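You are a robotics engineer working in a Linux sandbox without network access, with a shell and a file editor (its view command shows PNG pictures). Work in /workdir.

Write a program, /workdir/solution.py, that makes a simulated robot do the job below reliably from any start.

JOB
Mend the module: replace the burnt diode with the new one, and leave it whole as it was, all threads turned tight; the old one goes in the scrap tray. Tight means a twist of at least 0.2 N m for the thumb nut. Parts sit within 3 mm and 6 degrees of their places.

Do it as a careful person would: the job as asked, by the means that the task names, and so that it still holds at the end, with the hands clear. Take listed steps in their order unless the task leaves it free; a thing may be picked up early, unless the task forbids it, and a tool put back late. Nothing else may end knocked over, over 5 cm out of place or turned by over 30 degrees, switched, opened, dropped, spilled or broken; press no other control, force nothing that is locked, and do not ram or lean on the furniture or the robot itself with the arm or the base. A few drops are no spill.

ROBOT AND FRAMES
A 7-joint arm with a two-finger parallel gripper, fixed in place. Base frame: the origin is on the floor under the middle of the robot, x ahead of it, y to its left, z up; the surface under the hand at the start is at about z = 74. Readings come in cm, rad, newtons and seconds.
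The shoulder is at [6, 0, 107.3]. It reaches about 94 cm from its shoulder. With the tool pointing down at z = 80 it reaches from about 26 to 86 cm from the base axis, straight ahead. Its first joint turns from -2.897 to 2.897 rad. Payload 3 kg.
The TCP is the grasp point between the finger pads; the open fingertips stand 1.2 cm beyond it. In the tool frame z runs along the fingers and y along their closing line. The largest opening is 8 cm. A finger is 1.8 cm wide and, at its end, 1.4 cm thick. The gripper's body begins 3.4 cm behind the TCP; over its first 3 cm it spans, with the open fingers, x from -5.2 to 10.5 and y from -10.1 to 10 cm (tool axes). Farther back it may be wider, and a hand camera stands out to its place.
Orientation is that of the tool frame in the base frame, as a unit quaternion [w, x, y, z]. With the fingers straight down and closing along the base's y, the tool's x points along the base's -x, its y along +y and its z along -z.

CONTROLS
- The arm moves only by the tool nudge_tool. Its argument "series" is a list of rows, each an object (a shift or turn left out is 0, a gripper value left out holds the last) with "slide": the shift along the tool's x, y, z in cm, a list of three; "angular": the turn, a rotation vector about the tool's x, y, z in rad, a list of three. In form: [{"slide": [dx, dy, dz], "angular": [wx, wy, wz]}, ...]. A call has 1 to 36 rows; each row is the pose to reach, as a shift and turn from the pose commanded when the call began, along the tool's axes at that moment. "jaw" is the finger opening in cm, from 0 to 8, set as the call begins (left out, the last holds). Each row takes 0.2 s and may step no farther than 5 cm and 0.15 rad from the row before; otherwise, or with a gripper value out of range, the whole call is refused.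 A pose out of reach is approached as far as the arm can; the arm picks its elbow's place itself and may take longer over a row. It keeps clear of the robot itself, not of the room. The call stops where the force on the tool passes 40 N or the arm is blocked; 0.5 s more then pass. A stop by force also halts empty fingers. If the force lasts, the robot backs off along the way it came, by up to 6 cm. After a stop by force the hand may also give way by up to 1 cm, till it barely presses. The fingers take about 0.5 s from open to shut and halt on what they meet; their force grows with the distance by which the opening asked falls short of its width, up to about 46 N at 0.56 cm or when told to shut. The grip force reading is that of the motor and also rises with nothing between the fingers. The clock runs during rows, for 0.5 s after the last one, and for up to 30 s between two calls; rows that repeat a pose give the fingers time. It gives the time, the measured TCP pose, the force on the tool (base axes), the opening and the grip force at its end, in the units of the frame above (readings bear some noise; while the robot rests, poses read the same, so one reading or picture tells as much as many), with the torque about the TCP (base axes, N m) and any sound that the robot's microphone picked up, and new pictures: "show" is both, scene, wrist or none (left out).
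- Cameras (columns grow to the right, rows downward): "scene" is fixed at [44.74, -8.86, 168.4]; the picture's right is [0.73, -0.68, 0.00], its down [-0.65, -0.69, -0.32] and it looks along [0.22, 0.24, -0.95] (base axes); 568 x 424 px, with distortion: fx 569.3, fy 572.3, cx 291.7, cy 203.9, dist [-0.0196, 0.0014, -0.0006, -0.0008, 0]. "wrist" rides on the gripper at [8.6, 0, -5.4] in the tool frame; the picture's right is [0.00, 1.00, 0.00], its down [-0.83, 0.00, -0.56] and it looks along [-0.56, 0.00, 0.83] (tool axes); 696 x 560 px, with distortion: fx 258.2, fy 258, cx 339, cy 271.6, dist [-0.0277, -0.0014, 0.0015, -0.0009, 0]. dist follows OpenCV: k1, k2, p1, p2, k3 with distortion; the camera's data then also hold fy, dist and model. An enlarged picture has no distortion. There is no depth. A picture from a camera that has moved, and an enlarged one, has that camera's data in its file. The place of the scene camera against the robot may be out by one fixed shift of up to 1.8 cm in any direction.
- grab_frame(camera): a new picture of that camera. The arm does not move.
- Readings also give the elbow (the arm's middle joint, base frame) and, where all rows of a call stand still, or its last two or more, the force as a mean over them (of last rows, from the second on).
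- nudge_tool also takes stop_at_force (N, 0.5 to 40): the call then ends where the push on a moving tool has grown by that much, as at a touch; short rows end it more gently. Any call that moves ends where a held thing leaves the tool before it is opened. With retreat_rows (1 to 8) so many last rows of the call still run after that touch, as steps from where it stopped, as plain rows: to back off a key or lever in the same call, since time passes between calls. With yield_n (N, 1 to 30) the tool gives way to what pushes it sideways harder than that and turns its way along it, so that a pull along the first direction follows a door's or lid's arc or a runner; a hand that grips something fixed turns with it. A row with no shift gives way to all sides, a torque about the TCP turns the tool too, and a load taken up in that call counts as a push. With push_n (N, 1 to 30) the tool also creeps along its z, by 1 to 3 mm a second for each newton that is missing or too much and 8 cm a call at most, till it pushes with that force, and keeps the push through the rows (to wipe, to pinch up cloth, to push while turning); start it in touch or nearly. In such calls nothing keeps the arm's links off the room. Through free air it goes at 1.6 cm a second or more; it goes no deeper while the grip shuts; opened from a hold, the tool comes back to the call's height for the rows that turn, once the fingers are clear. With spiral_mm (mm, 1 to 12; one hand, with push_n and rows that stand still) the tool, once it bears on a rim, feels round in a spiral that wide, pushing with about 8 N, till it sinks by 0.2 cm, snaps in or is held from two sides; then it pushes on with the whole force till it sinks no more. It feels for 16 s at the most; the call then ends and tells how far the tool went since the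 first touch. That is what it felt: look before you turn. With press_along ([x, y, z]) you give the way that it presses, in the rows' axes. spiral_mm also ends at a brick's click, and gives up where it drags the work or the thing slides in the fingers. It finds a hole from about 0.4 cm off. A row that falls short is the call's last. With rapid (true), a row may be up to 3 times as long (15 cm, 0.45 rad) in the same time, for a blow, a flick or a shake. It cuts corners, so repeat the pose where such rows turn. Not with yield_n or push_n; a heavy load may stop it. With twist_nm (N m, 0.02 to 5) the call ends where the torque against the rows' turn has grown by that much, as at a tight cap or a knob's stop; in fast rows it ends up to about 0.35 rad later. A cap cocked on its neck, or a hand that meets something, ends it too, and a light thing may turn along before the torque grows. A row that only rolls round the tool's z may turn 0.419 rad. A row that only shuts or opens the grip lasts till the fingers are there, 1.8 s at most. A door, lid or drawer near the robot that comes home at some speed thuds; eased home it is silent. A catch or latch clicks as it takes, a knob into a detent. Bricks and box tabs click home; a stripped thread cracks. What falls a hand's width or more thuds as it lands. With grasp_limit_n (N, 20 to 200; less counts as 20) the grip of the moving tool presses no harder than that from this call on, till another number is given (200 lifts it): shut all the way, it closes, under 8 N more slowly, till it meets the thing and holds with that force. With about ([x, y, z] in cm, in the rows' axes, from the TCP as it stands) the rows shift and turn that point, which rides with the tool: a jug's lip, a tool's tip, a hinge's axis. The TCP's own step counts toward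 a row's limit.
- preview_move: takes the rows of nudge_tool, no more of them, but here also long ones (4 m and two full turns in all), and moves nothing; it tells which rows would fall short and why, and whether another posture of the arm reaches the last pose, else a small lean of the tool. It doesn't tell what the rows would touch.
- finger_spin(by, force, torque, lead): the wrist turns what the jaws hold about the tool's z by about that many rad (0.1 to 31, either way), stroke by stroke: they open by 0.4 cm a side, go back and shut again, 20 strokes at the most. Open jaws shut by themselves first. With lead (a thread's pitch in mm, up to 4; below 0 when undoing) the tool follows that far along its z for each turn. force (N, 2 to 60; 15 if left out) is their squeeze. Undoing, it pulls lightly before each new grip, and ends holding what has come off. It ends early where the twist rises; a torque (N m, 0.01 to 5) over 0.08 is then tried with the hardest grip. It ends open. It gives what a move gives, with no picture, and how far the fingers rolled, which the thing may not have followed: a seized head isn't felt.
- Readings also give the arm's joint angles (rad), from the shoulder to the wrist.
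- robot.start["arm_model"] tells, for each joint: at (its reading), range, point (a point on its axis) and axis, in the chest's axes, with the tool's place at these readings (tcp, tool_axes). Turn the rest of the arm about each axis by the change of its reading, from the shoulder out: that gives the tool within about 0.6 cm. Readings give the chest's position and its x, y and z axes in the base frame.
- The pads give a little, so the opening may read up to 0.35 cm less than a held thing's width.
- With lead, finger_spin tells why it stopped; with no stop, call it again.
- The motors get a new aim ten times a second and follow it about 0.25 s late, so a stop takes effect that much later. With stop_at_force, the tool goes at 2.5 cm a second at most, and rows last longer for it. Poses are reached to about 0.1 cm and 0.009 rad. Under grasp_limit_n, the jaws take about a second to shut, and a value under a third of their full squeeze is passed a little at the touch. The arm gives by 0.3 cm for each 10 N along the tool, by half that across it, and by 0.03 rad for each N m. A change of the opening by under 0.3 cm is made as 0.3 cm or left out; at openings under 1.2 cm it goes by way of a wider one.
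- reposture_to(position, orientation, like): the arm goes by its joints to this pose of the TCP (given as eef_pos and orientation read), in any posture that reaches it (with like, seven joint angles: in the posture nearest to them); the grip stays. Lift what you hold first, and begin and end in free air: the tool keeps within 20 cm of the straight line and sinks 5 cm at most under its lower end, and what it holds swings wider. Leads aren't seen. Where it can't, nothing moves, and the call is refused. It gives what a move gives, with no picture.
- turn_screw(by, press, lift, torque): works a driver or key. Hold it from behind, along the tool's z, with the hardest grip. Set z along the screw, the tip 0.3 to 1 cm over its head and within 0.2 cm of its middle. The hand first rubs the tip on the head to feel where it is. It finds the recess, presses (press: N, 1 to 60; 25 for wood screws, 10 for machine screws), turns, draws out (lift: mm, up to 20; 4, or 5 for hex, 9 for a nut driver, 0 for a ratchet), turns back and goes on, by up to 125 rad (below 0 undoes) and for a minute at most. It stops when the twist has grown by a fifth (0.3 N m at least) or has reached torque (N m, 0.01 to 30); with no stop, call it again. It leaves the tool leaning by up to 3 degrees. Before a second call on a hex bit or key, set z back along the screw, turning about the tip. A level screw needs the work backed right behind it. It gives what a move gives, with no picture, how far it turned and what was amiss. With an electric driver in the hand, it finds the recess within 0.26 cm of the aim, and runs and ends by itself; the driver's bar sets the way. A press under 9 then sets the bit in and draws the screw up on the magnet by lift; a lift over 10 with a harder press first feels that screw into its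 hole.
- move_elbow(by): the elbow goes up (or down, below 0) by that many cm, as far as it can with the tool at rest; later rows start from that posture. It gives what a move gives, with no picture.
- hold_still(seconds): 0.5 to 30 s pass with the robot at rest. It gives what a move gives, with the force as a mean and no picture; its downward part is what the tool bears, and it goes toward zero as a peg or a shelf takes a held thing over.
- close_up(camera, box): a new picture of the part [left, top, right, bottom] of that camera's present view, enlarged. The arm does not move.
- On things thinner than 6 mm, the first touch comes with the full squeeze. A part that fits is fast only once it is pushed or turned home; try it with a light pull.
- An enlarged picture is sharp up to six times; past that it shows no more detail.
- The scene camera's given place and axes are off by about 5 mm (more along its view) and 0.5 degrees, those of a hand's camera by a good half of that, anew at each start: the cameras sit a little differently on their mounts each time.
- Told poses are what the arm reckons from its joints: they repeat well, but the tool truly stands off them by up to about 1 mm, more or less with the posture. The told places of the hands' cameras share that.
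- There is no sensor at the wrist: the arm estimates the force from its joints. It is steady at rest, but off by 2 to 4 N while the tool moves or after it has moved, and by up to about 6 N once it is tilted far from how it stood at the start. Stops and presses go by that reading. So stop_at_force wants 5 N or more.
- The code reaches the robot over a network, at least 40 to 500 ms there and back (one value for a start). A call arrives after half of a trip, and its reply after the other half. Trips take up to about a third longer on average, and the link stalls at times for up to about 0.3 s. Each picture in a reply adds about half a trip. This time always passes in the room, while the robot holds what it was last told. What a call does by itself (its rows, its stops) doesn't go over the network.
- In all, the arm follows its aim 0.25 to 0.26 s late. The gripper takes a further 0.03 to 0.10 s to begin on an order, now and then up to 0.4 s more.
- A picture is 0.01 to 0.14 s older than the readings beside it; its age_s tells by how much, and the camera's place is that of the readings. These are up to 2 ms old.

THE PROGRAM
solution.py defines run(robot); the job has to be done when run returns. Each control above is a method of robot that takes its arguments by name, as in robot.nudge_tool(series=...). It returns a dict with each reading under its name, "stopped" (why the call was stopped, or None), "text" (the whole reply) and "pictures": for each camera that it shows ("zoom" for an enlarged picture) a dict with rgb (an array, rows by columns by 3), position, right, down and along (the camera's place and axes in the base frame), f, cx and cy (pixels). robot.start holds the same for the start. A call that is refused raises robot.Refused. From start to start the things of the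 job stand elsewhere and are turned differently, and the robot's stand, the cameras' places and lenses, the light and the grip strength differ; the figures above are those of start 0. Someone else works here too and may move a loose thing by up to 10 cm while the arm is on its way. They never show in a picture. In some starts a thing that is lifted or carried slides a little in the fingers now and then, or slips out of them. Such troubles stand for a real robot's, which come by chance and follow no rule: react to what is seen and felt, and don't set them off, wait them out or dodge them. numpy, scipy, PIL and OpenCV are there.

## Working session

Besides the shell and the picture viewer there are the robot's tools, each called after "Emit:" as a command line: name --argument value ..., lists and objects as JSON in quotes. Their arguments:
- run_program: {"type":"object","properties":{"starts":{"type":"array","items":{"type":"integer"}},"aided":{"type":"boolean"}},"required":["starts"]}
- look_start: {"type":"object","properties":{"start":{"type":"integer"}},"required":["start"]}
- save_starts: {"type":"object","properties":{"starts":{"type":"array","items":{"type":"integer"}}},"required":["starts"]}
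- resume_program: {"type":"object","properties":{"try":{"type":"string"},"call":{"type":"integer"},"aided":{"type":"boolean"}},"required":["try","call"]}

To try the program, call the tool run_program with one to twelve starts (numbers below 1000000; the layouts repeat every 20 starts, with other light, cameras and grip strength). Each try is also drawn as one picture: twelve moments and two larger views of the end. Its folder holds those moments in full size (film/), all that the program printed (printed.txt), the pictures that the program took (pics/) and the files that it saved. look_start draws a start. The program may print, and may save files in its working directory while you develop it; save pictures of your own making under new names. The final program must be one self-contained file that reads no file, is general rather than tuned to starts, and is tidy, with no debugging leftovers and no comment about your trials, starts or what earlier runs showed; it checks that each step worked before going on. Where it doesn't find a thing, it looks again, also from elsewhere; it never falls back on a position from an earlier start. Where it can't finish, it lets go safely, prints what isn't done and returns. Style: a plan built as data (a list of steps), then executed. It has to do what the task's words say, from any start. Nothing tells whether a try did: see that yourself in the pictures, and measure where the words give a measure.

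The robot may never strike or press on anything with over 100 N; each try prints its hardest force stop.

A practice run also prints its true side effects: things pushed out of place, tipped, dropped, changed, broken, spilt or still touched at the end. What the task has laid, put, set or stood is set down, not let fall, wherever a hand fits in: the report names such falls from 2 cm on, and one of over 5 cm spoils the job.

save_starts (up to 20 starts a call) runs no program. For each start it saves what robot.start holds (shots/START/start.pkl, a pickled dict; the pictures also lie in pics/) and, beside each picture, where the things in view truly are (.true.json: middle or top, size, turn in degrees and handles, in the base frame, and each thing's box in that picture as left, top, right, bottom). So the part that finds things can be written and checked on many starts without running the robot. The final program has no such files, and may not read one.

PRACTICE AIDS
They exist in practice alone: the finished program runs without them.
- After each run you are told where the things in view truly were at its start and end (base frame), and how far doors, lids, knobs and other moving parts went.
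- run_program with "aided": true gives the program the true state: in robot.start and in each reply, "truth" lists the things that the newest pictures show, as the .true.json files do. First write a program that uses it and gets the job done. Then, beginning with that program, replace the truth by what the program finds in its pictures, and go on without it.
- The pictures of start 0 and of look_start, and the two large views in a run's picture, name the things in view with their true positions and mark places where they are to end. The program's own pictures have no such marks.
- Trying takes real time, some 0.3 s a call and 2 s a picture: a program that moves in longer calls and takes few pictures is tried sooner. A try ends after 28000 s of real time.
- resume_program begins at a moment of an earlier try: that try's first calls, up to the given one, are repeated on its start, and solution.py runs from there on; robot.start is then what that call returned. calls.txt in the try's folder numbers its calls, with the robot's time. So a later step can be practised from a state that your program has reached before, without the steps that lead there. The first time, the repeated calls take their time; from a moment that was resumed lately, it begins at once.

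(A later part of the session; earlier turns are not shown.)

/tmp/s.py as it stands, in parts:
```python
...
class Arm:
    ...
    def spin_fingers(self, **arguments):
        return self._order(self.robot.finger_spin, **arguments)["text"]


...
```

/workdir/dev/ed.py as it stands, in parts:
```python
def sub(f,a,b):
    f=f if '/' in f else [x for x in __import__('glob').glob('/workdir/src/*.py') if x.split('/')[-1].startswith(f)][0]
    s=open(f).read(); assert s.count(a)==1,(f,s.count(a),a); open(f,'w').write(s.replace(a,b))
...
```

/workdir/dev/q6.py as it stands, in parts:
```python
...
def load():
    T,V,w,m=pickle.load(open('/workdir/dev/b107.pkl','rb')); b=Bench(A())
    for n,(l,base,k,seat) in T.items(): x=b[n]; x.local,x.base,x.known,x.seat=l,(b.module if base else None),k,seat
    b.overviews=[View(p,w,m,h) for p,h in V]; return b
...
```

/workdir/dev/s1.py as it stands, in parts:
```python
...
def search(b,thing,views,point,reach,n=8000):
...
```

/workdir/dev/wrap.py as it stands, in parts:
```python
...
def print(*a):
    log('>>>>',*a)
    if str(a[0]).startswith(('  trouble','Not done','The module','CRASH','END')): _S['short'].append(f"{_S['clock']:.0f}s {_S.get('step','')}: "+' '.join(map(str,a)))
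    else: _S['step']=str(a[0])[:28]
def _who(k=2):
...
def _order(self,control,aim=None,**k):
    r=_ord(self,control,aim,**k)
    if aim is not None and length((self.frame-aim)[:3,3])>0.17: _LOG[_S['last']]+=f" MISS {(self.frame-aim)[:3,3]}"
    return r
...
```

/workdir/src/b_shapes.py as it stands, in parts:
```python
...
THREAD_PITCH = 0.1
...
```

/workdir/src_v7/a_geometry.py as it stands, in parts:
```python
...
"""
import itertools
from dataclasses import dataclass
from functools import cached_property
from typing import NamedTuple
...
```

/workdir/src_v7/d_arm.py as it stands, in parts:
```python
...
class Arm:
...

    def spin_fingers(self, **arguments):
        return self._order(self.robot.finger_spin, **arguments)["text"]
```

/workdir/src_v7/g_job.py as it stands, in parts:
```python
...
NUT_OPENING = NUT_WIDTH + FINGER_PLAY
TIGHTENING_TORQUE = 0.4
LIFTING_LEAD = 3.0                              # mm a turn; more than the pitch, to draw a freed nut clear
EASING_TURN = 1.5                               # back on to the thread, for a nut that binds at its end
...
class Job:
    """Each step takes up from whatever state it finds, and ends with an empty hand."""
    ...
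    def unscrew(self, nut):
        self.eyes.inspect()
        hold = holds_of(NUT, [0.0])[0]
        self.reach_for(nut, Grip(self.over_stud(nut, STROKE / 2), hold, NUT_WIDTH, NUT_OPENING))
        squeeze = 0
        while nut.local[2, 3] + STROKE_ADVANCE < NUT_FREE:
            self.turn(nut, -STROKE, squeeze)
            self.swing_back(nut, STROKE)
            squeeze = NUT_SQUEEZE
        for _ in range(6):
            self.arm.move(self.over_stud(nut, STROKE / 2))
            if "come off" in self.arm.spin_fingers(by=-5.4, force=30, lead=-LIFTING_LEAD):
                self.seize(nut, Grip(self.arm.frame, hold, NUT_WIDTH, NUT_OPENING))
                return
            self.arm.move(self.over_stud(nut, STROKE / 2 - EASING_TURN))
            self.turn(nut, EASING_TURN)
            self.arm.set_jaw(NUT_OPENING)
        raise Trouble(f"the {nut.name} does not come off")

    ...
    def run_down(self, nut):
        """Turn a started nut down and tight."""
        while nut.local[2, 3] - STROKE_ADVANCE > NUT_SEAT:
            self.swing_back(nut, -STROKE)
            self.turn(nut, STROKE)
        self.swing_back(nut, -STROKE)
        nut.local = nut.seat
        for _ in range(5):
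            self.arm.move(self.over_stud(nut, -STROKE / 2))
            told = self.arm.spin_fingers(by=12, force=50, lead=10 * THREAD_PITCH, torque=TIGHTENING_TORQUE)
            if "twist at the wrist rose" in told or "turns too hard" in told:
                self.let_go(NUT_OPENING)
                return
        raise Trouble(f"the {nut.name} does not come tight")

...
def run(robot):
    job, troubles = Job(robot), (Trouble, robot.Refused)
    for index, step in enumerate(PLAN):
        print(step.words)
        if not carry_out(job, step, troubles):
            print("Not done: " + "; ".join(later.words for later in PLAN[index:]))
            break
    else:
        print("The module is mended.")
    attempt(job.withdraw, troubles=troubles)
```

View /workdir/dev/t0.png

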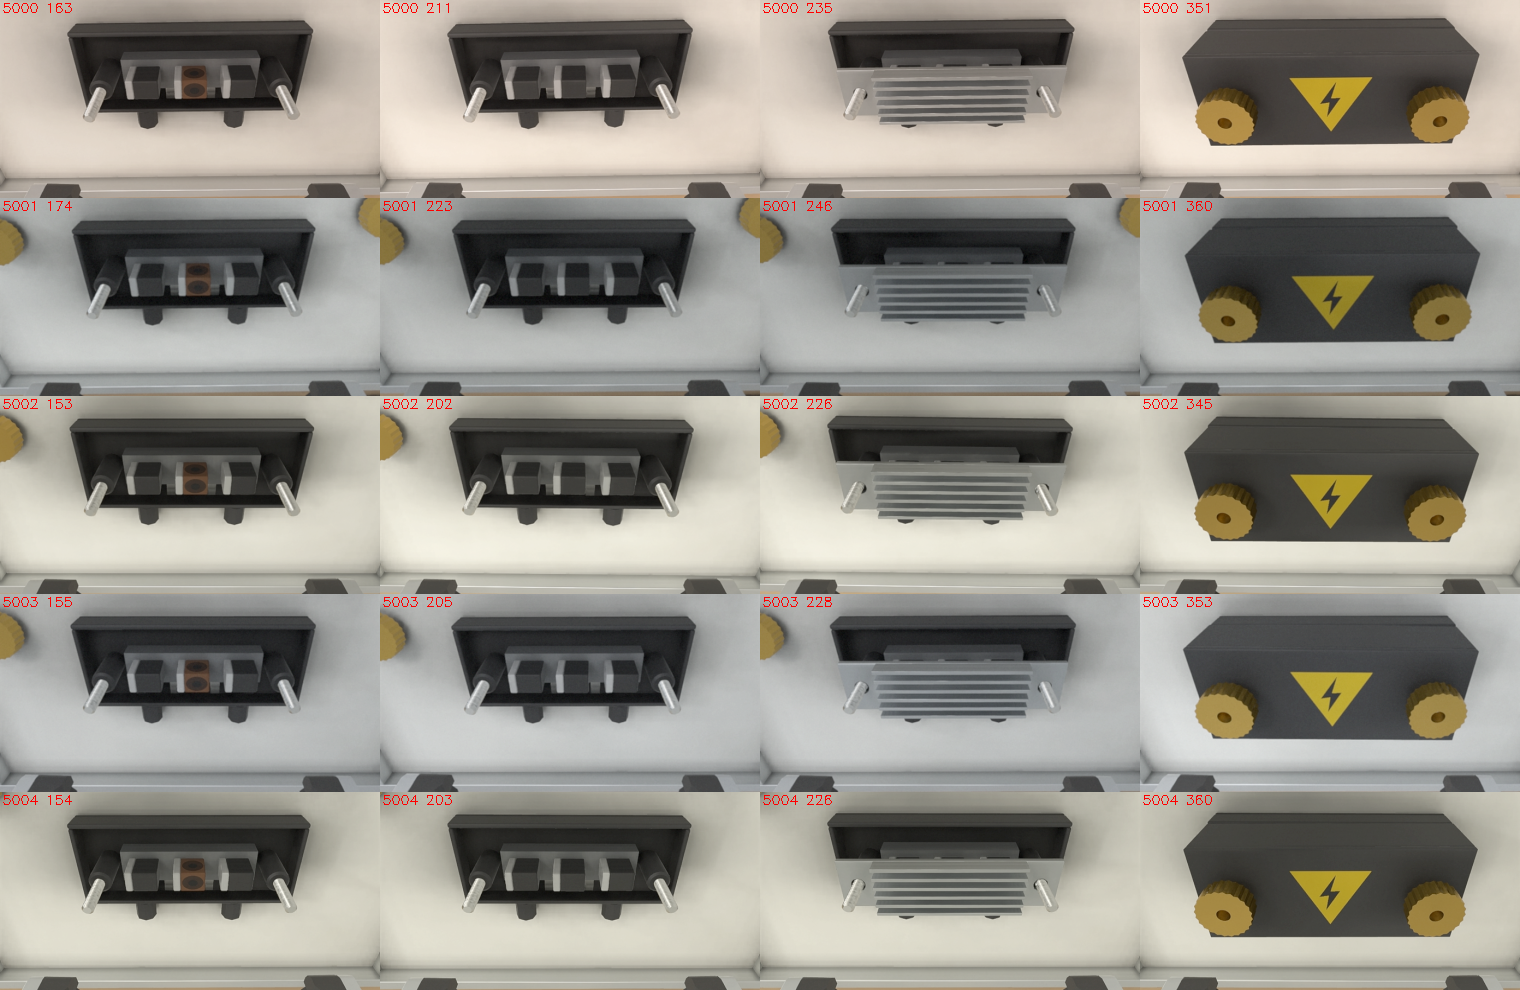

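View /workdir/dev/t1.png

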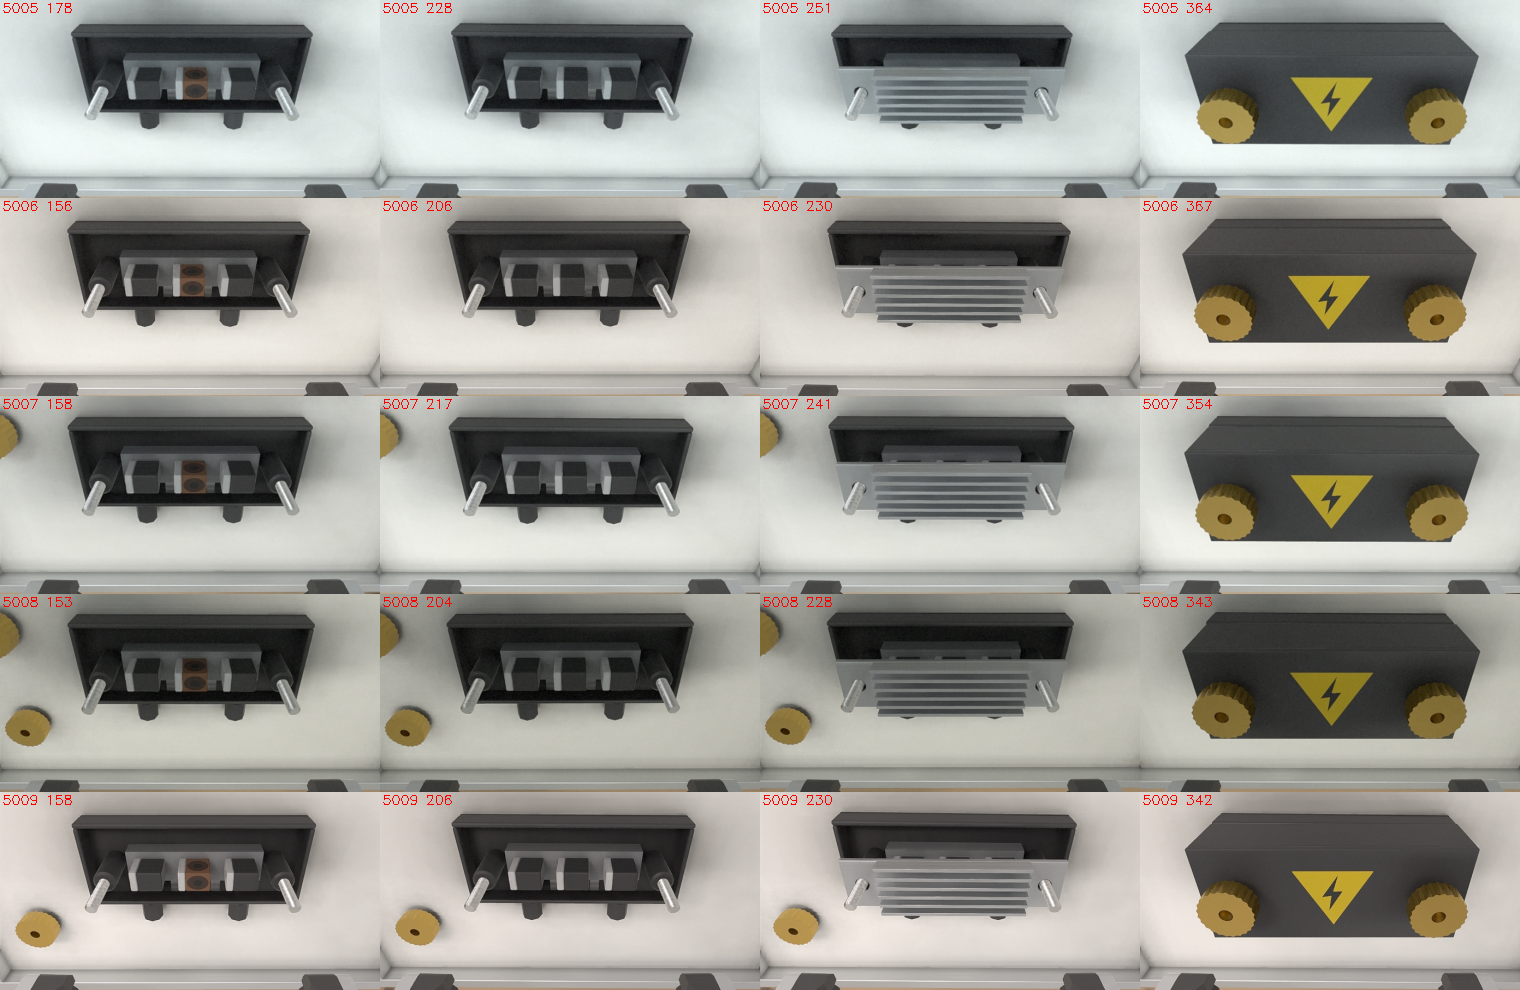

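```bash
cd /workdir; python - <<'E'
import pickle,glob,re,collections
C=collections.Counter(); ex={}
for f in sorted(glob.glob('runs/04[278]_*/calls.pkl')+glob.glob('runs/02[23]_*/calls.pkl')):
    for nm,kw,rep in pickle.load(open(f,'rb')):
        if nm=='finger_spin' and kw.get('by',0)>0:
            t=rep['text']; tail=[l for l in t.split('\n') if 'roll' in l or 'twist' in l or 'hard' in l]
            k=re.sub(r'-?\d+\.?\d*','#',' | '.join(tail)); C[k]+=1; ex.setdefault(k,[]).append((f[5:17],' | '.join(tail),rep['wrist_torque']))
for k,n in C.most_common():
    print(n,k); 
    for e in ex[k][:3]: print('    ',e)
    print('   numbers',sorted(collections.Counter(re.findall(r'(-?\d+\.?\d*) N ?m',' '.join(e[1] for e in ex[k]))).items()))
E
```

```text
92 fingers rolled: # | stopped: the twist at the wrist rose to the torque asked for
     ('022_start102', 'fingers rolled: 1.902 | stopped: the twist at the wrist rose to the torque asked for', [0.03, -0.11, -0.14])
     ('022_start102', 'fingers rolled: 1.99 | stopped: the twist at the wrist rose to the torque asked for', [0.06, -0.12, -0.18])
     ('022_start108', 'fingers rolled: 2.339 | stopped: the twist at the wrist rose to the torque asked for', [-0.14, 0.06, 0.0])
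   numbers []
6 stops so far: #, the hardest at # N | fingers rolled: # | stopped: the twist at the wrist rose to the torque asked for
     ('022_start107', 'stops so far: 2, the hardest at 40 N | fingers rolled: 2.775 | stopped: the twist at the wrist rose to the torque asked for', [-0.06, -0.04, 0.04])
     ('022_start107', 'stops so far: 2, the hardest at 40 N | fingers rolled: 2.409 | stopped: the twist at the wrist rose to the torque asked for', [-0.1, -0.07, 0.11])
     ('022_start114', 'stops so far: 1, the hardest at 40 N | fingers rolled: 2.915 | stopped: the twist at the wrist rose to the torque asked for', [-0.19, 0.02, -0.08])
   numbers []
```

```bash
cd /workdir; grep -l "too hard" runs/*/log.txt runs/*/printed.txt 2>/dev/null | head; grep -h "too hard" runs/*/log.txt runs/*/printed.txt 2>/dev/null | cut -c1-420 | head -5
```

```text
runs/009_start0/log.txt
runs/023_start122/log.txt
runs/008_start0/printed.txt
[ 171.7 #68]      finger spin_fingers<unscrew<take_off_nut 0 {'by': -15, 'force': 30, 'lead': -1.0} [62.3  15.13 81.71] F [-2.0, -0.5, -0.5] w 4.02 0.1 q7 -0.916 fingers rolled: -6.44 strokes: 5 stopped: it turns too hard, or the strokes slip, at about 0.68 N m
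[ 174.0 #49]      finger spin_fingers<unscrew<take_off_nut 0 {'by': -10, 'force': 30, 'lead': -1.0} [33.25 59.19 81.79] F [-0.7, 0.2, 1.0] w 3.99 0.0 q7 -1.335 fingers rolled: -8.954 strokes: 8 stopped: it turns too hard, or the strokes slip, at about 0.69 N m
spin 60 1.5 | ['fingers rolled: 1.1\nstrokes: 3\nstopped: it turns too hard, or the strokes slip, at about 0.89 N m'] 80.92 Tz -0.2 t 124.3 [63.1, 9.9] -84.0 [(-35.0, 80.1), (-32.0, 80.1)]
```

```bash
cd /workdir; grep -l CRASH runs/*/log.txt | tr '\n' ' '; echo; for f in $(grep -l CRASH runs/0[2-4]*/log.txt); do echo $f; grep -A14 CRASH $f | tail -4 | cut -c1-200; done; cat dev/e12.py; cat dev/fake.py | head -70
```

```text
runs/010_start6/log.txt runs/012_start6/log.txt runs/014_start6/log.txt runs/020_start0/log.txt runs/020_start10/log.txt runs/020_start8/log.txt runs/029_start127/log.txt 
runs/020_start0/log.txt
    return self._order(self.robot.nudge_tool, self.aim @ pose(*steps[-1]), series=series, **options)
           ~~~~~~~~~~~^^^^^^^^^^^^^^^^^^^^^^^^^^^^^^^^^^^^^^^^^^^^^^^^^^^^^^^^^^^^^^^^^^^^^^^^^^^^^^
  File "solution.py", line 1960, in _order
    r=_ord(self,control,aim,**k)
runs/020_start10/log.txt
    raise Trouble("no diode stands out as burnt")
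<run_path>.Trouble: no diode stands out as burnt

[ 370.5 #144] mounting [-0.28  0.09  0.58 -0.21  0.13  0.  ] {'scene': array([197.35, 190.  , 189.24], dtype=float32), 'wrist': array([199.5, 204.5, 204.5])}
runs/020_start8/log.txt
  File "solution.py", line 1960, in _order
    r=_ord(self,control,aim,**k)
  File "solution.py", line 790, in _order
    raise Trouble("it slipped out of the fingers")
runs/029_start127/log.txt
    ~~~~~~~~~~~~^^^^^
  File "solution.py", line 1939, in unscrew
    if "come off" in self.arm.spin_fingers(by=-10, force=30, lead=-10 * THREAD_PITCH):
                     ~~~~~~~~~~~~~~~~~~~~~^^^^^^^^^^^^^^^^^^^^^^^^^^^^^^^^^^^^^^^^^^^

# ---- practice only: lets carried things fall
import os as _os, pickle as _pk
_D=dict(rows=None,rng=None,plan=None)
_follow=Arm.follow
def _dfollow(self,tools,**options):
    if self.carrying and _D['rows'] is not None and not options:
        if _D['rows']<len(tools):
            k=_D['rows']; _D['rows']=None
            if k: _follow(self,tools[:k])
            self.carrying=False; log('!!!! DROP',_S['job'].bench.held.name,self.frame[:3,3])
            _follow(self,[self.aim]*2,jaw=min(8,self.opening+1.5)); _follow(self,tools[k:k+2]); raise Trouble('induced drop')
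        _D['rows']-=len(tools)
    return _follow(self,tools,**options)
Arm.follow=_dfollow
_carry=carry_out
def carry_out(job,step,troubles):
    if _D['plan'] is None:
        r=np.random.default_rng(int(abs(job.arm.frame[0,3]*1000+job.eyes.white['wrist'][0]*100)))
        steps=[s.words for s in PLAN if s.thing and s.action is not Job.locate]
        _D['plan']={w:int(r.integers(3,13)) for w in [steps[4],steps[5],steps[r.choice([0,1,2,3,6,7,8,9])]]}
        print('END plan',{k[:22]:v for k,v in _D['plan'].items()})
    _D['rows']=_D['plan'].get(step.words)
    return _carry(job,step,troubles)
"""crude offline stand-in: python fake.py seed [fault=step:kind ...]"""
import sys, os
sys.path.insert(0,'/workdir/dev')
from dl import *
G={}; exec(compile(source()+open('/workdir/dev/wrap.py').read(),'sol','exec'),G)
def boxf(b,col):
    out=[]
    for ax in range(3):
        for sd in (0,1):
            a,c=(ax+1)%3,(ax+2)%3; q=np.zeros((4,3)); q[:,ax]=b[sd,ax]; q[:,a]=b[[0,1,1,0],a]; q[:,c]=b[[0,0,1,1],c]
            out.append((q if sd else q[::-1],col))
    return out
def disc(r,z,col,x=0,y=0,n=20,up=True):
    a=np.arange(n)*2*np.pi/n; q=np.c_[x+r*np.cos(a),y+r*np.sin(a),np.full(n,z)]; return [(q if up else q[::-1],col)]
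def cyl(r,z0,z1,col,x=0,y=0,n=12):
    t=disc(r,z1,col,x,y,n)[0][0]; b=t*[1,1,0]+[0,0,z0]
    return [(t,col),(b[::-1],col)]+[(np.array([b[i],b[(i+1)%n],t[(i+1)%n],t[i]]),col) for i in range(n)]
DK,GO,PA,TA,ME=(42,42,42),(170,125,35),(180,180,175),(130,100,72),(130,133,136)
def dio(col): return boxf(block(1.4,1.2,.9,2.7,-.2),col)+boxf(block(.4,1.2,.9,2.7,.7),(135,135,135))+cyl(.15,0,.9,(190,150,90),-.45,n=8)+cyl(.15,0,.9,(190,150,90),.45,n=8)
MESH={'module':boxf(BACK_SHEET,PA)+flat(boxf(w,(140,142,145)) for w in walls(FRAME,BACK_SHEET))+boxf(block(13.58,5.58,.6,1.0),(25,25,25))+flat(boxf(w,DK) for w in walls(BOX_BASE,block(13,5,0,1)))+boxf(SOCKET_STRIP,(65,68,70))+flat(cyl(.3,3.8,6.15,ME,x)+cyl(.2,6.15,6.3,(170,170,170),x)+cyl(.6,1,3.8,DK,x) for x in STUDS),
 'lid':boxf(LID.bounds,DK)+[(np.array([(-2,-1.64,3.205),(2,-1.64,3.205),(0,1.78,3.205)]),(190,150,20))]+flat(disc(.38,3.205,(90,70,50),x) for x in STUDS),
 'heat sink':flat(boxf(b,ME) for b in SINK.shape.boxes)+flat(disc(.38,.305,(80,60,40),x) for x in STUDS),
 'nut':cyl(1.32,.5,1.5,GO,n=24)+cyl(.8,0,.5,(150,110,30),n=24)+disc(.32,1.505,(70,40,10))+disc(.32,-.005,(70,40,10),up=False),
 'diode':dio(DK),'burnt diode':dio((85,48,32)),
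 'scrap tray':flat(boxf(b,(190,150,20)) for b in TRAY.solids),'holder':boxf(HOLDER.bounds,(60,100,170)),
 'leaflet':[(np.array([(-21,0,0),(21,0,0),(21,14,26),(-21,14,26.)]),PA)],
 'table':boxf(block(130,62,-2,0,x=18,y=14),TA)}
KIND={'module':MODULE,'lid':LID,'heat sink':SINK,'nut':NUT,'diode':DIODE,'burnt diode':BURNT_DIODE,'scrap tray':TRAY,'holder':HOLDER,'leaflet':LEAFLET}
def render(cam,f,cx,cy,size,items):
    W,H=size; im=np.zeros((H,W,3),np.float32)+(50,60,85); zb=np.full((H,W),1e9,np.float32); B=inverse(cam)
    for T,mesh in items:
        L=B@T
        for q,col in mesh:
            p=q@L[:3,:3].T+L[:3,3]; n=np.cross(p[1]-p[0],p[2]-p[1]); n/=length(n); d=n@p[0]
            if d>=0 or p[:,2].max()<1: continue
            if p[:,2].min()<1:
                o=[]
                for a,b in zip(p,np.roll(p,-1,0)):
                    if a[2]>=1: o.append(a)
                    if (a[2]>=1)!=(b[2]>=1): o.append(a+(b-a)*(1-a[2])/(b[2]-a[2]))
                p=np.array(o)
            px=p[:,:2]/p[:,2:]*f+(cx,cy); x0,y0=np.clip(px.min(0)-1,0,size).astype(int); x1,y1=np.clip(px.max(0)+2,0,size).astype(int)
            if x1<=x0 or y1<=y0: continue
            X,Y=np.meshgrid(np.arange(x0,x1,dtype=np.float32),np.arange(y0,y1,dtype=np.float32),sparse=True); m=np.ones((y1-y0,x1-x0),bool)
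            for a,b in zip(px,np.roll(px,-1,0)): m&=(b[0]-a[0])*(Y-a[1])-(b[1]-a[1])*(X-a[0])<=0
            z=d/(n[0]*(X-cx)/f+n[1]*(Y-cy)/f+n[2]+1e-12); m&=z<zb[y0:y1,x0:x1]; zb[y0:y1,x0:x1][m]=z[m]
            wn=cam[:3,:3]@n; im[y0:y1,x0:x1][m]=np.array(col)*(0.68+0.32*wn[2]+0.1*wn[0]+0.05*wn[1])
    return np.clip(cv2.GaussianBlur(im,(0,0),.7)+np.random.normal(0,1.2,(H,W,1)),0,255).astype(np.uint8)
class Fake:
    class Refused(Exception): pass
    def __init__(s,seed,faults=()):
        r=s.rng=np.random.default_rng(seed); s.faults=list(faults); s.clock=0; s.notes=[]; s.pics=[]
        d=pickle.load(open(f'/workdir/shots/{seed%20}/start.pkl','rb')); s.scene=d['pictures']['scene']
        tr={t['name']:t for t in json.load(open(f'/workdir/shots/{seed%20}/pics/000_scene.true.json'))['things'] if 'centre' in t}
        m=tr['upturned module']; M=tp(*m['centre'][:2],m['yaw']); di=tr['diode']; s.T={}
        def add(n,k,T): s.T[n]=Thing(n,KIND[k],None,T,True); s.T[n].mesh=MESH[k]
        add('module','module',M); s.table=M
        s.way=spin(np.pi*r.integers(2)); s.slot=r.integers(3)
        s.seats={'lid':shift(z=LID_SEAT),'heat sink':shift(z=SINK_SEAT)}
        for n,T in s.seats.items(): add(n,n,M@T)
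        for i,x in enumerate(STUDS): add(f'nut{i}','nut',M@shift(x,0,NUT_SEAT))
        for i,x in enumerate(SOCKETS): add('burnt' if i==s.slot else f'd{i}','burnt diode' if i==s.slot else 'diode',M@shift(x,0,DIODE_SEAT)@s.way)
        add('new','diode',tp(*di['centre'][:2],di['yaw'] if seed<20 else r.uniform(0,360)))
        add('scrap tray','scrap tray',M@shift(27,r.uniform(-3,8)))
        for _ in range(50):
            add('holder','holder',M@shift(-23,r.uniform(-1,10)))
            if length(s.T['holder'].middle-s.T['new'].middle)>7: break
        for _ in range(200):
            add('leaflet','leaflet',M@shift(r.uniform(-12,15),r.uniform(21,30))@spin(r.uniform(-.2,.2)))
            p=placed(inverse(s.T['leaflet'].frame),s.T['new'].middle)
```

```bash
cd /workdir/dev; export PYTHONPATH=$PYTHONPATH:.; python - <<'E'
from ed import *
sub('a',"import itertools\n","import itertools\nimport re\n")
sub('d','''    def spin_fingers(self, **arguments):
        return self._order(self.robot.finger_spin, **arguments)["text"]
''','''    def spin_off(self, **arguments):
        """Undo what is between the fingers. Tells whether it has come off."""
        return "come off" in self._order(self.robot.finger_spin, **arguments)["text"]

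    def spin_tight(self, torque, **arguments):
        """Turn what is between the fingers in. Gives the twist that stopped it, in N m; 0 if none did."""
        told = self._order(self.robot.finger_spin, torque=torque, **arguments)["text"]
        slipping = re.search(r"turns too hard.* ([\\d.]+) N m", told)
        return torque if "twist at the wrist rose" in told else float(slipping[1]) if slipping else 0.0
''')
sub('g','''            if "come off" in self.arm.spin_fingers(by=-5.4, force=30, lead=-LIFTING_LEAD):''','''            if self.arm.spin_off(by=-5.4, force=30, lead=-LIFTING_LEAD):''')
sub('g','''            told = self.arm.spin_fingers(by=12, force=50, lead=10 * THREAD_PITCH, torque=TIGHTENING_TORQUE)
            if "twist at the wrist rose" in told or "turns too hard" in told:
''','''            twist = self.arm.spin_tight(TIGHTENING_TORQUE, by=12, force=50, lead=10 * THREAD_PITCH)
            if twist > TIGHT:
                print(f"  tight at {twist:.2f} N m")
''')
sub('g',"TIGHTENING_TORQUE = 0.4\n","TIGHT, TIGHTENING_TORQUE = 0.2, 0.4              # N m\n")
sub('g',"    job, troubles = Job(robot), (Trouble, robot.Refused)\n","    job = Job(robot)\n    troubles = (Trouble, robot.Refused, ValueError, IndexError)  # the last two: sums on a picture that shows nothing\n")
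E
cd ..; grep -n "TIGHT, " src/g_job.py; awk 'length>120' src/*.py; sed -i "s/    else: _S\['step'\]=str(a\[0\])\[:28\]/    elif not str(a[0]).startswith('  '): _S['step']=str(a[0])[:28]/" dev/wrap.py; python - <<'E'
import re
for t in ["stopped: it turns too hard, or the strokes slip, at about 0.68 N m\nfoo 3 N m"]:
    print(re.search(r"turns too hard.* ([\d.]+) N m", t)[1])
E
dev/mk.sh dev/e12.py; grep -n "spin_fingers" -r src dev/*.py | head
```

```text
9:TIGHT, TIGHTENING_TORQUE = 0.2, 0.4              # N m
0.68
dev/e4.py:40:    say('spin',arm.spin_fingers(by=12,force=20,lead=1.0,torque=0.3)); nuts()
dev/e4.py:41:    say('spin2',arm.spin_fingers(by=12,force=20,lead=1.0,torque=0.3)); nuts()
dev/e5.py:15:            M=say(f'spin {F} {T}',arm.spin_fingers(by=8 if u>0 else 4,force=F,lead=1.0,torque=T))
```

```bash
cd /workdir; sed -i 's/^TIGHT, TIGHTENING_TORQUE = 0.2, 0.4  *# N m/TIGHT, TIGHTENING_TORQUE = 0.2, 0.4             # N m/' src/g_job.py; sed -n 5,16p src/g_job.py; dev/mk.sh dev/e12.py
```

```text
STROKE = 4.6
STROKE_ADVANCE = THREAD_PITCH * STROKE / (2 * np.pi)
NUT_WIDTH, NUT_SQUEEZE = NUT.lines[0].width, 2.3
NUT_OPENING = NUT_WIDTH + FINGER_PLAY
TIGHT, TIGHTENING_TORQUE = 0.2, 0.4             # N m
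LIFTING_LEAD = 3.0                              # mm a turn; more than the pitch, to draw a freed nut clear
EASING_TURN = 1.5                               # back on to the thread, for a nut that binds at its end
LIGHT_PUSHES = ({"push_n": 8}, {"push_n": 8, "spiral_mm": 3})
FIRM_PUSHES = ({"push_n": 24, "spiral_mm": 3},)
DRAG_PRESS = 0.2                                # about 5 N
HEAVIEST_LOAD = 7.5                             # N; more than any part weighs, less than the module
```

Emit:
run_program --starts '[164,165,167,169,170,171,173,174,178,180]' --aided true

```text
start 164: the program ran to its end; ended at 1063 s after 426 calls; force stops 0; side effects: none; picture: runs/050_start164/film.png
truly, at the start (base frame, cm): upturned module middle [36.4, 58.4, 77.1], turned -45.0 degrees; diode box lid middle [36.4, 58.4, 77.8], turned -45.0 degrees; diode middle [20.8, 83.5, 75.3], turned -160.0 degrees; thumb nut middle [32.9, 61.9, 80.1], turned -45.0 degrees; thumb nut middle [40.0, 54.9, 80.1], turned -45.0 degrees; scrap tray top [60.8, 43.6, 74.4], turned -45.0 degrees; scrap tray middle [60.8, 43.6, 75.4], turned -45.0 degrees
truly, at the end (base frame, cm): upturned module middle [36.0, 58.1, 77.1], turned -45.0 degrees; diode box lid middle [36.0, 58.1, 77.8], turned -46.0 degrees; thumb nut middle [32.4, 61.6, 80.1], turned 69.0 degrees; thumb nut middle [39.5, 54.5, 80.1], turned 120.0 degrees; burnt diode middle [60.4, 42.8, 75.3], turned 57.0 degrees; scrap tray top [60.9, 43.6, 74.4], turned -45.0 degrees; scrap tray middle [60.9, 43.6, 75.4], turned -45.0 degrees; diode holder middle [26.9, 80.3, 74.8], turned -45.0 degrees
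0s survey the table: END plan {'put the burnt diode in': 9, 'plug in the new diode': 12, 'take off the first thu': 11}
138s take off the first thumb nut:   trouble: induced drop
413s put the burnt diode in the s:   trouble: induced drop
520s plug in the new diode:   trouble: induced drop
1059s screw the first thumb nut on: The module is mended.
1063s screw the first thumb nut on: END cpu 101s mem 249

start 165: the program ran to its end; ended at 1010 s after 416 calls; force stops 0; side effects: none; picture: runs/050_start165/film.png
truly, at the start (base frame, cm): upturned module middle [37.8, 57.7, 77.1], turned -33.0 degrees; diode box lid middle [37.8, 57.7, 77.8], turned -33.0 degrees; diode middle [30.3, 81.1, 75.3], turned 117.0 degrees; thumb nut middle [33.6, 60.5, 80.1], turned -33.0 degrees; thumb nut middle [42.0, 55.0, 80.1], turned -33.0 degrees; scrap tray top [57.3, 40.0, 74.4], turned -45.0 degrees
truly, at the end (base frame, cm): upturned module middle [37.8, 57.7, 77.1], turned -33.0 degrees; diode box lid middle [37.8, 57.8, 77.8], turned -33.0 degrees; thumb nut middle [33.7, 60.5, 80.1], turned 133.0 degrees; thumb nut middle [42.0, 55.0, 80.1], turned 79.0 degrees; burnt diode middle [57.5, 39.9, 75.7], turned -90.0 degrees; scrap tray top [57.3, 40.1, 74.4], turned -45.0 degrees; scrap tray middle [57.3, 40.1, 75.4], turned -45.0 degrees; diode holder middle [23.3, 76.8, 74.8], turned -45.0 degrees
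0s survey the table: END plan {'put the burnt diode in': 5, 'plug in the new diode': 5, 'screw the second thumb': 12}
328s put the burnt diode in the s:   trouble: induced drop
417s plug in the new diode:   trouble: induced drop
755s screw the second thumb nut o:   trouble: induced drop
1006s screw the first thumb nut on: The module is mended.
1010s screw the first thumb nut on: END cpu 103s mem 249

start 167: the program ran to its end; ended at 1388 s after 517 calls; force stops 0; side effects: none; picture: runs/050_start167/film.png
truly, at the start (base frame, cm): upturned module middle [61.2, 19.4, 77.1], turned -92.0 degrees; diode box lid middle [61.2, 19.4, 77.8], turned -92.0 degrees; diode middle [78.2, 51.6, 75.3], turned -159.0 degrees; thumb nut middle [61.3, 24.4, 80.1], turned -92.0 degrees; thumb nut middle [61.0, 14.4, 80.1], turned -92.0 degrees; scrap tray top [63.8, -7.2, 74.4], turned -90.0 degrees
truly, at the end (base frame, cm): upturned module middle [61.9, 17.5, 77.1], turned -91.0 degrees; diode box lid middle [62.0, 17.6, 77.8], turned -91.0 degrees; thumb nut middle [62.0, 22.5, 80.1], turned 158.0 degrees; thumb nut middle [61.7, 12.5, 80.1], turned 63.0 degrees; burnt diode middle [63.2, -7.3, 75.0], turned -91.0 degrees; scrap tray top [63.8, -7.2, 74.4], turned -90.0 degrees; scrap tray middle [63.8, -7.2, 75.4], turned -90.0 degrees; diode holder middle [65.8, 42.8, 74.8], turned -90.0 degrees; leaflet middle [88.2, 18.0, 87.3], turned -84.0 degrees
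0s survey the table: END plan {'put the burnt diode in': 4, 'plug in the new diode': 8, 'screw the second thumb': 7}
338s put the burnt diode in the s:   trouble: induced drop
446s plug in the new diode:   trouble: induced drop
609s plug in the new diode:   trouble: the fingers missed the new diode
1074s screw the second thumb nut o:   trouble: induced drop
1384s screw the first thumb nut on: The module is mended.
1388s screw the first thumb nut on: END cpu 201s mem 251

start 169: the program ran to its end; ended at 1259 s after 450 calls; force stops 0; side effects: none; picture: runs/050_start169/film.png
truly, at the start (base frame, cm): upturned module middle [41.7, 47.3, 77.1], turned -41.0 degrees; diode box lid middle [41.7, 47.3, 77.8], turned -41.0 degrees; diode middle [26.1, 61.3, 75.3], turned -100.0 degrees; thumb nut middle [37.9, 50.6, 80.1], turned -41.0 degrees; thumb nut middle [45.5, 44.0, 80.1], turned -41.0 degrees; scrap tray top [64.3, 33.0, 74.4], turned -45.0 degrees
truly, at the end (base frame, cm): upturned module middle [41.5, 47.0, 77.1], turned -41.0 degrees; diode box lid middle [41.4, 47.1, 77.8], turned -41.0 degrees; thumb nut middle [37.7, 50.3, 80.1], turned 134.0 degrees; thumb nut middle [45.3, 43.8, 80.1], turned 94.0 degrees; burnt diode middle [64.6, 33.4, 75.0], turned -42.0 degrees; scrap tray top [64.4, 33.0, 74.4], turned -45.0 degrees; scrap tray middle [64.4, 33.0, 75.4], turned -45.0 degrees; diode holder middle [30.4, 69.7, 74.8], turned -45.0 degrees
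0s survey the table: END plan {'put the burnt diode in': 8, 'plug in the new diode': 6, 'screw the second thumb': 12}
367s put the burnt diode in the s:   trouble: induced drop
476s plug in the new diode:   trouble: induced drop
959s screw the second thumb nut o:   trouble: induced drop
1255s screw the first thumb nut on: The module is mended.
1259s screw the first thumb nut on: END cpu 149s mem 253

start 170: the program ran to its end; ended at 1248 s after 473 calls; force stops 0; side effects: none; picture: runs/050_start170/film.png
truly, at the start (base frame, cm): upturned module middle [68.3, 18.3, 77.1], turned -88.0 degrees; diode box lid middle [68.3, 18.3, 77.8], turned -88.0 degrees; diode middle [78.5, 46.9, 75.3], turned -4.0 degrees; thumb nut middle [68.1, 23.3, 80.1], turned -88.0 degrees; thumb nut middle [68.5, 13.3, 80.1], turned -88.0 degrees; scrap tray top [68.8, -7.2, 74.4], turned -90.0 degrees; scrap tray middle [68.8, -7.2, 75.4], turned -90.0 degrees
truly, at the end (base frame, cm): upturned module middle [68.2, 18.4, 77.1], turned -87.0 degrees; diode box lid middle [68.3, 18.4, 77.8], turned -87.0 degrees; thumb nut middle [68.0, 23.4, 80.1], turned 45.0 degrees; thumb nut middle [68.5, 13.4, 80.1], turned -29.0 degrees; burnt diode middle [69.5, -7.3, 75.0], turned -90.0 degrees; scrap tray top [68.8, -7.2, 74.4], turned -90.0 degrees; scrap tray middle [68.8, -7.2, 75.4], turned -90.0 degrees; diode holder middle [70.8, 42.8, 74.8], turned -90.0 degrees
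0s survey the table: END plan {'put the burnt diode in': 8, 'plug in the new diode': 9, 'put the heat sink back': 5}
358s put the burnt diode in the s:   trouble: induced drop
457s plug in the new diode:   trouble: induced drop
898s put the heat sink back:   trouble: induced drop
1244s screw the first thumb nut on: The module is mended.
1248s screw the first thumb nut on: END cpu 185s mem 266

start 171: the program ran to its end; ended at 941 s after 388 calls; force stops 0; side effects: none; picture: runs/050_start171/film.png
truly, at the start (base frame, cm): upturned module middle [22.9, 55.3, 77.1], turned -47.0 degrees; diode box lid middle [22.9, 55.3, 77.8], turned -47.0 degrees; diode middle [6.4, 67.4, 75.3], turned 141.0 degrees; thumb nut middle [19.5, 58.9, 80.1], turned -47.0 degrees; thumb nut middle [26.3, 51.6, 80.1], turned -47.0 degrees; scrap tray top [43.1, 40.0, 74.4], turned -45.0 degrees; scrap tray middle [43.1, 40.0, 75.4], turned -45.0 degrees
truly, at the end (base frame, cm): upturned module middle [22.8, 54.6, 77.1], turned -47.0 degrees; diode box lid middle [22.9, 54.7, 77.8], turned -47.0 degrees; thumb nut middle [19.4, 58.3, 80.1], turned 105.0 degrees; thumb nut middle [26.2, 50.9, 80.1], turned 101.0 degrees; burnt diode middle [43.8, 40.2, 75.0], turned 137.0 degrees; scrap tray top [43.2, 40.1, 74.4], turned -45.0 degrees; scrap tray middle [43.2, 40.1, 75.4], turned -45.0 degrees; diode holder middle [9.2, 76.8, 74.8], turned -45.0 degrees; leaflet middle [43.4, 76.5, 87.3], turned -51.0 degrees
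0s survey the table: END plan {'put the burnt diode in': 9, 'plug in the new diode': 6, 'take off the lid': 10}
257s take off the lid:   trouble: induced drop
367s put the burnt diode in the s:   trouble: induced drop
474s plug in the new diode:   trouble: induced drop
643s put the lid back:   trouble: it slipped out of the fingers
938s screw the first thumb nut on: The module is mended.
941s screw the first thumb nut on: END cpu 67s mem 284

start 173: the program ran to its end; ended at 816 s after 321 calls; force stops 6, the hardest at 48 N; side effects: none; picture: runs/050_start173/film.png
truly, at the start (base frame, cm): upturned module middle [35.4, 49.4, 77.1], turned -48.0 degrees; diode box lid middle [35.4, 49.4, 77.8], turned -48.0 degrees; diode middle [18.6, 74.7, 75.3], turned -13.0 degrees; thumb nut middle [32.0, 53.2, 80.1], turned -48.0 degrees; thumb nut middle [38.7, 45.7, 80.1], turned -48.0 degrees; scrap tray top [57.3, 33.0, 74.4], turned -45.0 degrees; diode holder middle [23.3, 69.7, 74.8], turned -45.0 degrees
truly, at the end (base frame, cm): upturned module middle [35.2, 49.7, 77.1], turned -48.0 degrees; heat sink middle [10.2, 52.6, 74.6], turned -49.0 degrees; diode box lid middle [44.4, 24.6, 75.6], turned -138.0 degrees; diode middle [33.4, 51.7, 76.5], turned -48.0 degrees; diode middle [2.4, 69.7, 74.6], turned 77.0 degrees; diode middle [37.0, 47.7, 76.5], turned -48.0 degrees; thumb nut middle [24.1, 52.4, 75.3], turned -79.0 degrees; thumb nut middle [32.1, 43.6, 75.3], turned -32.0 degrees; burnt diode middle [57.2, 31.9, 75.0], turned 0.0 degrees; scrap tray top [57.3, 33.0, 74.4], turned -45.0 degrees; diode holder middle [23.3, 69.7, 74.8], turned -45.0 degrees
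0s survey the table: END plan {'put the burnt diode in': 11, 'plug in the new diode': 6, 'screw the first thumb ': 4}
330s put the burnt diode in the s:   trouble: induced drop
455s plug in the new diode:   trouble: induced drop
500s plug in the new diode:   trouble: it slipped out of the fingers
692s plug in the new diode:   trouble: it slipped out of the fingers
714s plug in the new diode:   trouble: the arm was held up on its way
734s plug in the new diode:   trouble: the arm was held up on its way
752s plug in the new diode:   trouble: the arm was held up on its way
771s plug in the new diode:   trouble: the arm was held up on its way
790s plug in the new diode:   trouble: the arm was held up on its way
810s plug in the new diode:   trouble: the arm was held up on its way
813s plug in the new diode: Not done: plug in the new diode; put the heat sink back; put the lid back; screw the second thumb nut on tight; screw the first thumb nut on tight
816s plug in the new diode: END cpu 133s mem 250

start 174: the program ran to its end; ended at 2579 s after 1168 calls; force stops 0; side effects: none; picture: runs/050_start174/film.png
truly, at the start (base frame, cm): upturned module middle [30.9, 65.7, 77.1], turned -44.0 degrees; diode box lid middle [30.9, 65.7, 77.8], turned -44.0 degrees; diode middle [10.6, 75.9, 75.3], turned -71.0 degrees; thumb nut middle [27.2, 69.1, 80.1], turned -44.0 degrees; thumb nut middle [34.5, 62.2, 80.1], turned -44.0 degrees; scrap tray top [53.8, 50.6, 74.4], turned -45.0 degrees; scrap tray middle [53.8, 50.6, 75.4], turned -45.0 degrees
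truly, at the end (base frame, cm): 
0s survey the table: END plan {'put the burnt diode in': 9, 'plug in the new diode': 3, 'take off the lid': 9}
256s take off the lid:   trouble: induced drop
325s take off the heat sink:   trouble: it slipped out of the fingers
405s put the burnt diode in the s:   trouble: induced drop
501s plug in the new diode:   trouble: induced drop
780s put the heat sink back:   trouble: it slipped out of the fingers
894s put the heat sink back:   trouble: it slipped out of the fingers
980s put the heat sink back:   trouble: it slipped out of the fingers
1301s put the heat sink back:   trouble: no grip on the heat sink suits its place
1562s put the heat sink back:   trouble: no grip on the heat sink suits its place
1806s put the heat sink back:   trouble: no grip on the heat sink suits its place
2062s put the heat sink back:   trouble: no grip on the heat sink suits its place
2313s put the heat sink back:   trouble: no grip on the heat sink suits its place
2572s put the heat sink back:   trouble: no grip on the heat sink suits its place
2575s put the heat sink back: Not done: put the heat sink back; put the lid back; screw the second thumb nut on tight; screw the first thumb nut on tight
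2579s put the heat sink back: END cpu 461s mem 270

start 178: the program ran to its end; ended at 1746 s after 649 calls; force stops 1, the hardest at 40 N; side effects: none; picture: runs/050_start178/film.png
truly, at the start (base frame, cm): upturned module middle [32.2, 44.3, 77.1], turned -51.0 degrees; diode box lid middle [32.2, 44.3, 77.8], turned -51.0 degrees; diode middle [30.0, 79.6, 75.3], turned -70.0 degrees; thumb nut middle [29.0, 48.2, 80.1], turned -51.0 degrees; thumb nut middle [35.4, 40.4, 80.1], turned -51.0 degrees; scrap tray top [53.7, 29.4, 74.4], turned -45.0 degrees; scrap tray middle [53.7, 29.4, 75.4], turned -45.0 degrees; leaflet middle [57.9, 67.4, 87.3], turned -41.0 degrees
truly, at the end (base frame, cm): upturned module middle [32.6, 44.4, 77.1], turned -50.0 degrees; diode box lid middle [32.6, 44.4, 77.8], turned -50.0 degrees; thumb nut middle [29.4, 48.2, 80.1], turned -27.0 degrees; thumb nut middle [35.8, 40.5, 80.1], turned 91.0 degrees; burnt diode middle [54.0, 28.8, 75.3], turned 91.0 degrees; scrap tray top [53.8, 29.4, 74.4], turned -45.0 degrees; scrap tray middle [53.8, 29.4, 75.4], turned -45.0 degrees; diode holder middle [19.8, 66.2, 74.8], turned -45.0 degrees
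0s survey the table: END plan {'put the burnt diode in': 12, 'plug in the new diode': 7, 'take off the lid': 9}
375s take off the lid:   trouble: induced drop
491s put the burnt diode in the s:   trouble: induced drop
771s plug in the new diode:   trouble: induced drop
1065s plug in the new diode:   trouble: the fingers met something on their way to the new diode
1114s plug in the new diode:   trouble: the fingers met something on their way to the new diode
1163s plug in the new diode:   trouble: the fingers met something on their way to the new diode
1210s plug in the new diode:   trouble: the fingers met something on their way to the new diode
1255s plug in the new diode:   trouble: the fingers met something on their way to the new diode
1742s screw the first thumb nut on: The module is mended.
1746s screw the first thumb nut on: END cpu 294s mem 283

start 180: the program ran to its end; ended at 1225 s after 496 calls; force stops 0; side effects: none; picture: runs/050_start180/film.png
truly, at the start (base frame, cm): upturned module middle [63.1, 10.0, 77.1], turned -84.0 degrees; diode box lid middle [63.1, 10.0, 77.8], turned -84.0 degrees; diode middle [70.5, 41.1, 75.3], turned -135.0 degrees; thumb nut middle [62.6, 14.9, 80.1], turned -84.0 degrees; thumb nut middle [63.7, 5.0, 80.1], turned -84.0 degrees; scrap tray top [63.8, -17.2, 74.4], turned -90.0 degrees; diode holder middle [65.8, 32.8, 74.8], turned -90.0 degrees
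truly, at the end (base frame, cm): upturned module middle [63.1, 9.8, 77.1], turned -83.0 degrees; diode box lid middle [63.1, 9.9, 77.8], turned -83.0 degrees; thumb nut middle [62.5, 14.8, 80.1], turned 85.0 degrees; thumb nut middle [63.6, 4.9, 80.1], turned 59.0 degrees; burnt diode middle [62.7, -16.1, 75.0], turned -134.0 degrees; scrap tray top [63.9, -17.2, 74.4], turned -90.0 degrees; scrap tray middle [63.9, -17.2, 75.4], turned -90.0 degrees; diode holder middle [65.8, 32.8, 74.8], turned -90.0 degrees
0s survey the table: END plan {'put the burnt diode in': 4, 'plug in the new diode': 12, 'take off the second th': 12}
239s take off the second thumb nu:   trouble: induced drop
280s take off the second thumb nu:   trouble: it slipped out of the fingers
410s put the burnt diode in the s:   trouble: induced drop
507s plug in the new diode:   trouble: induced drop
1221s screw the first thumb nut on: The module is mended.
1225s screw the first thumb nut on: END cpu 145s mem 253
```

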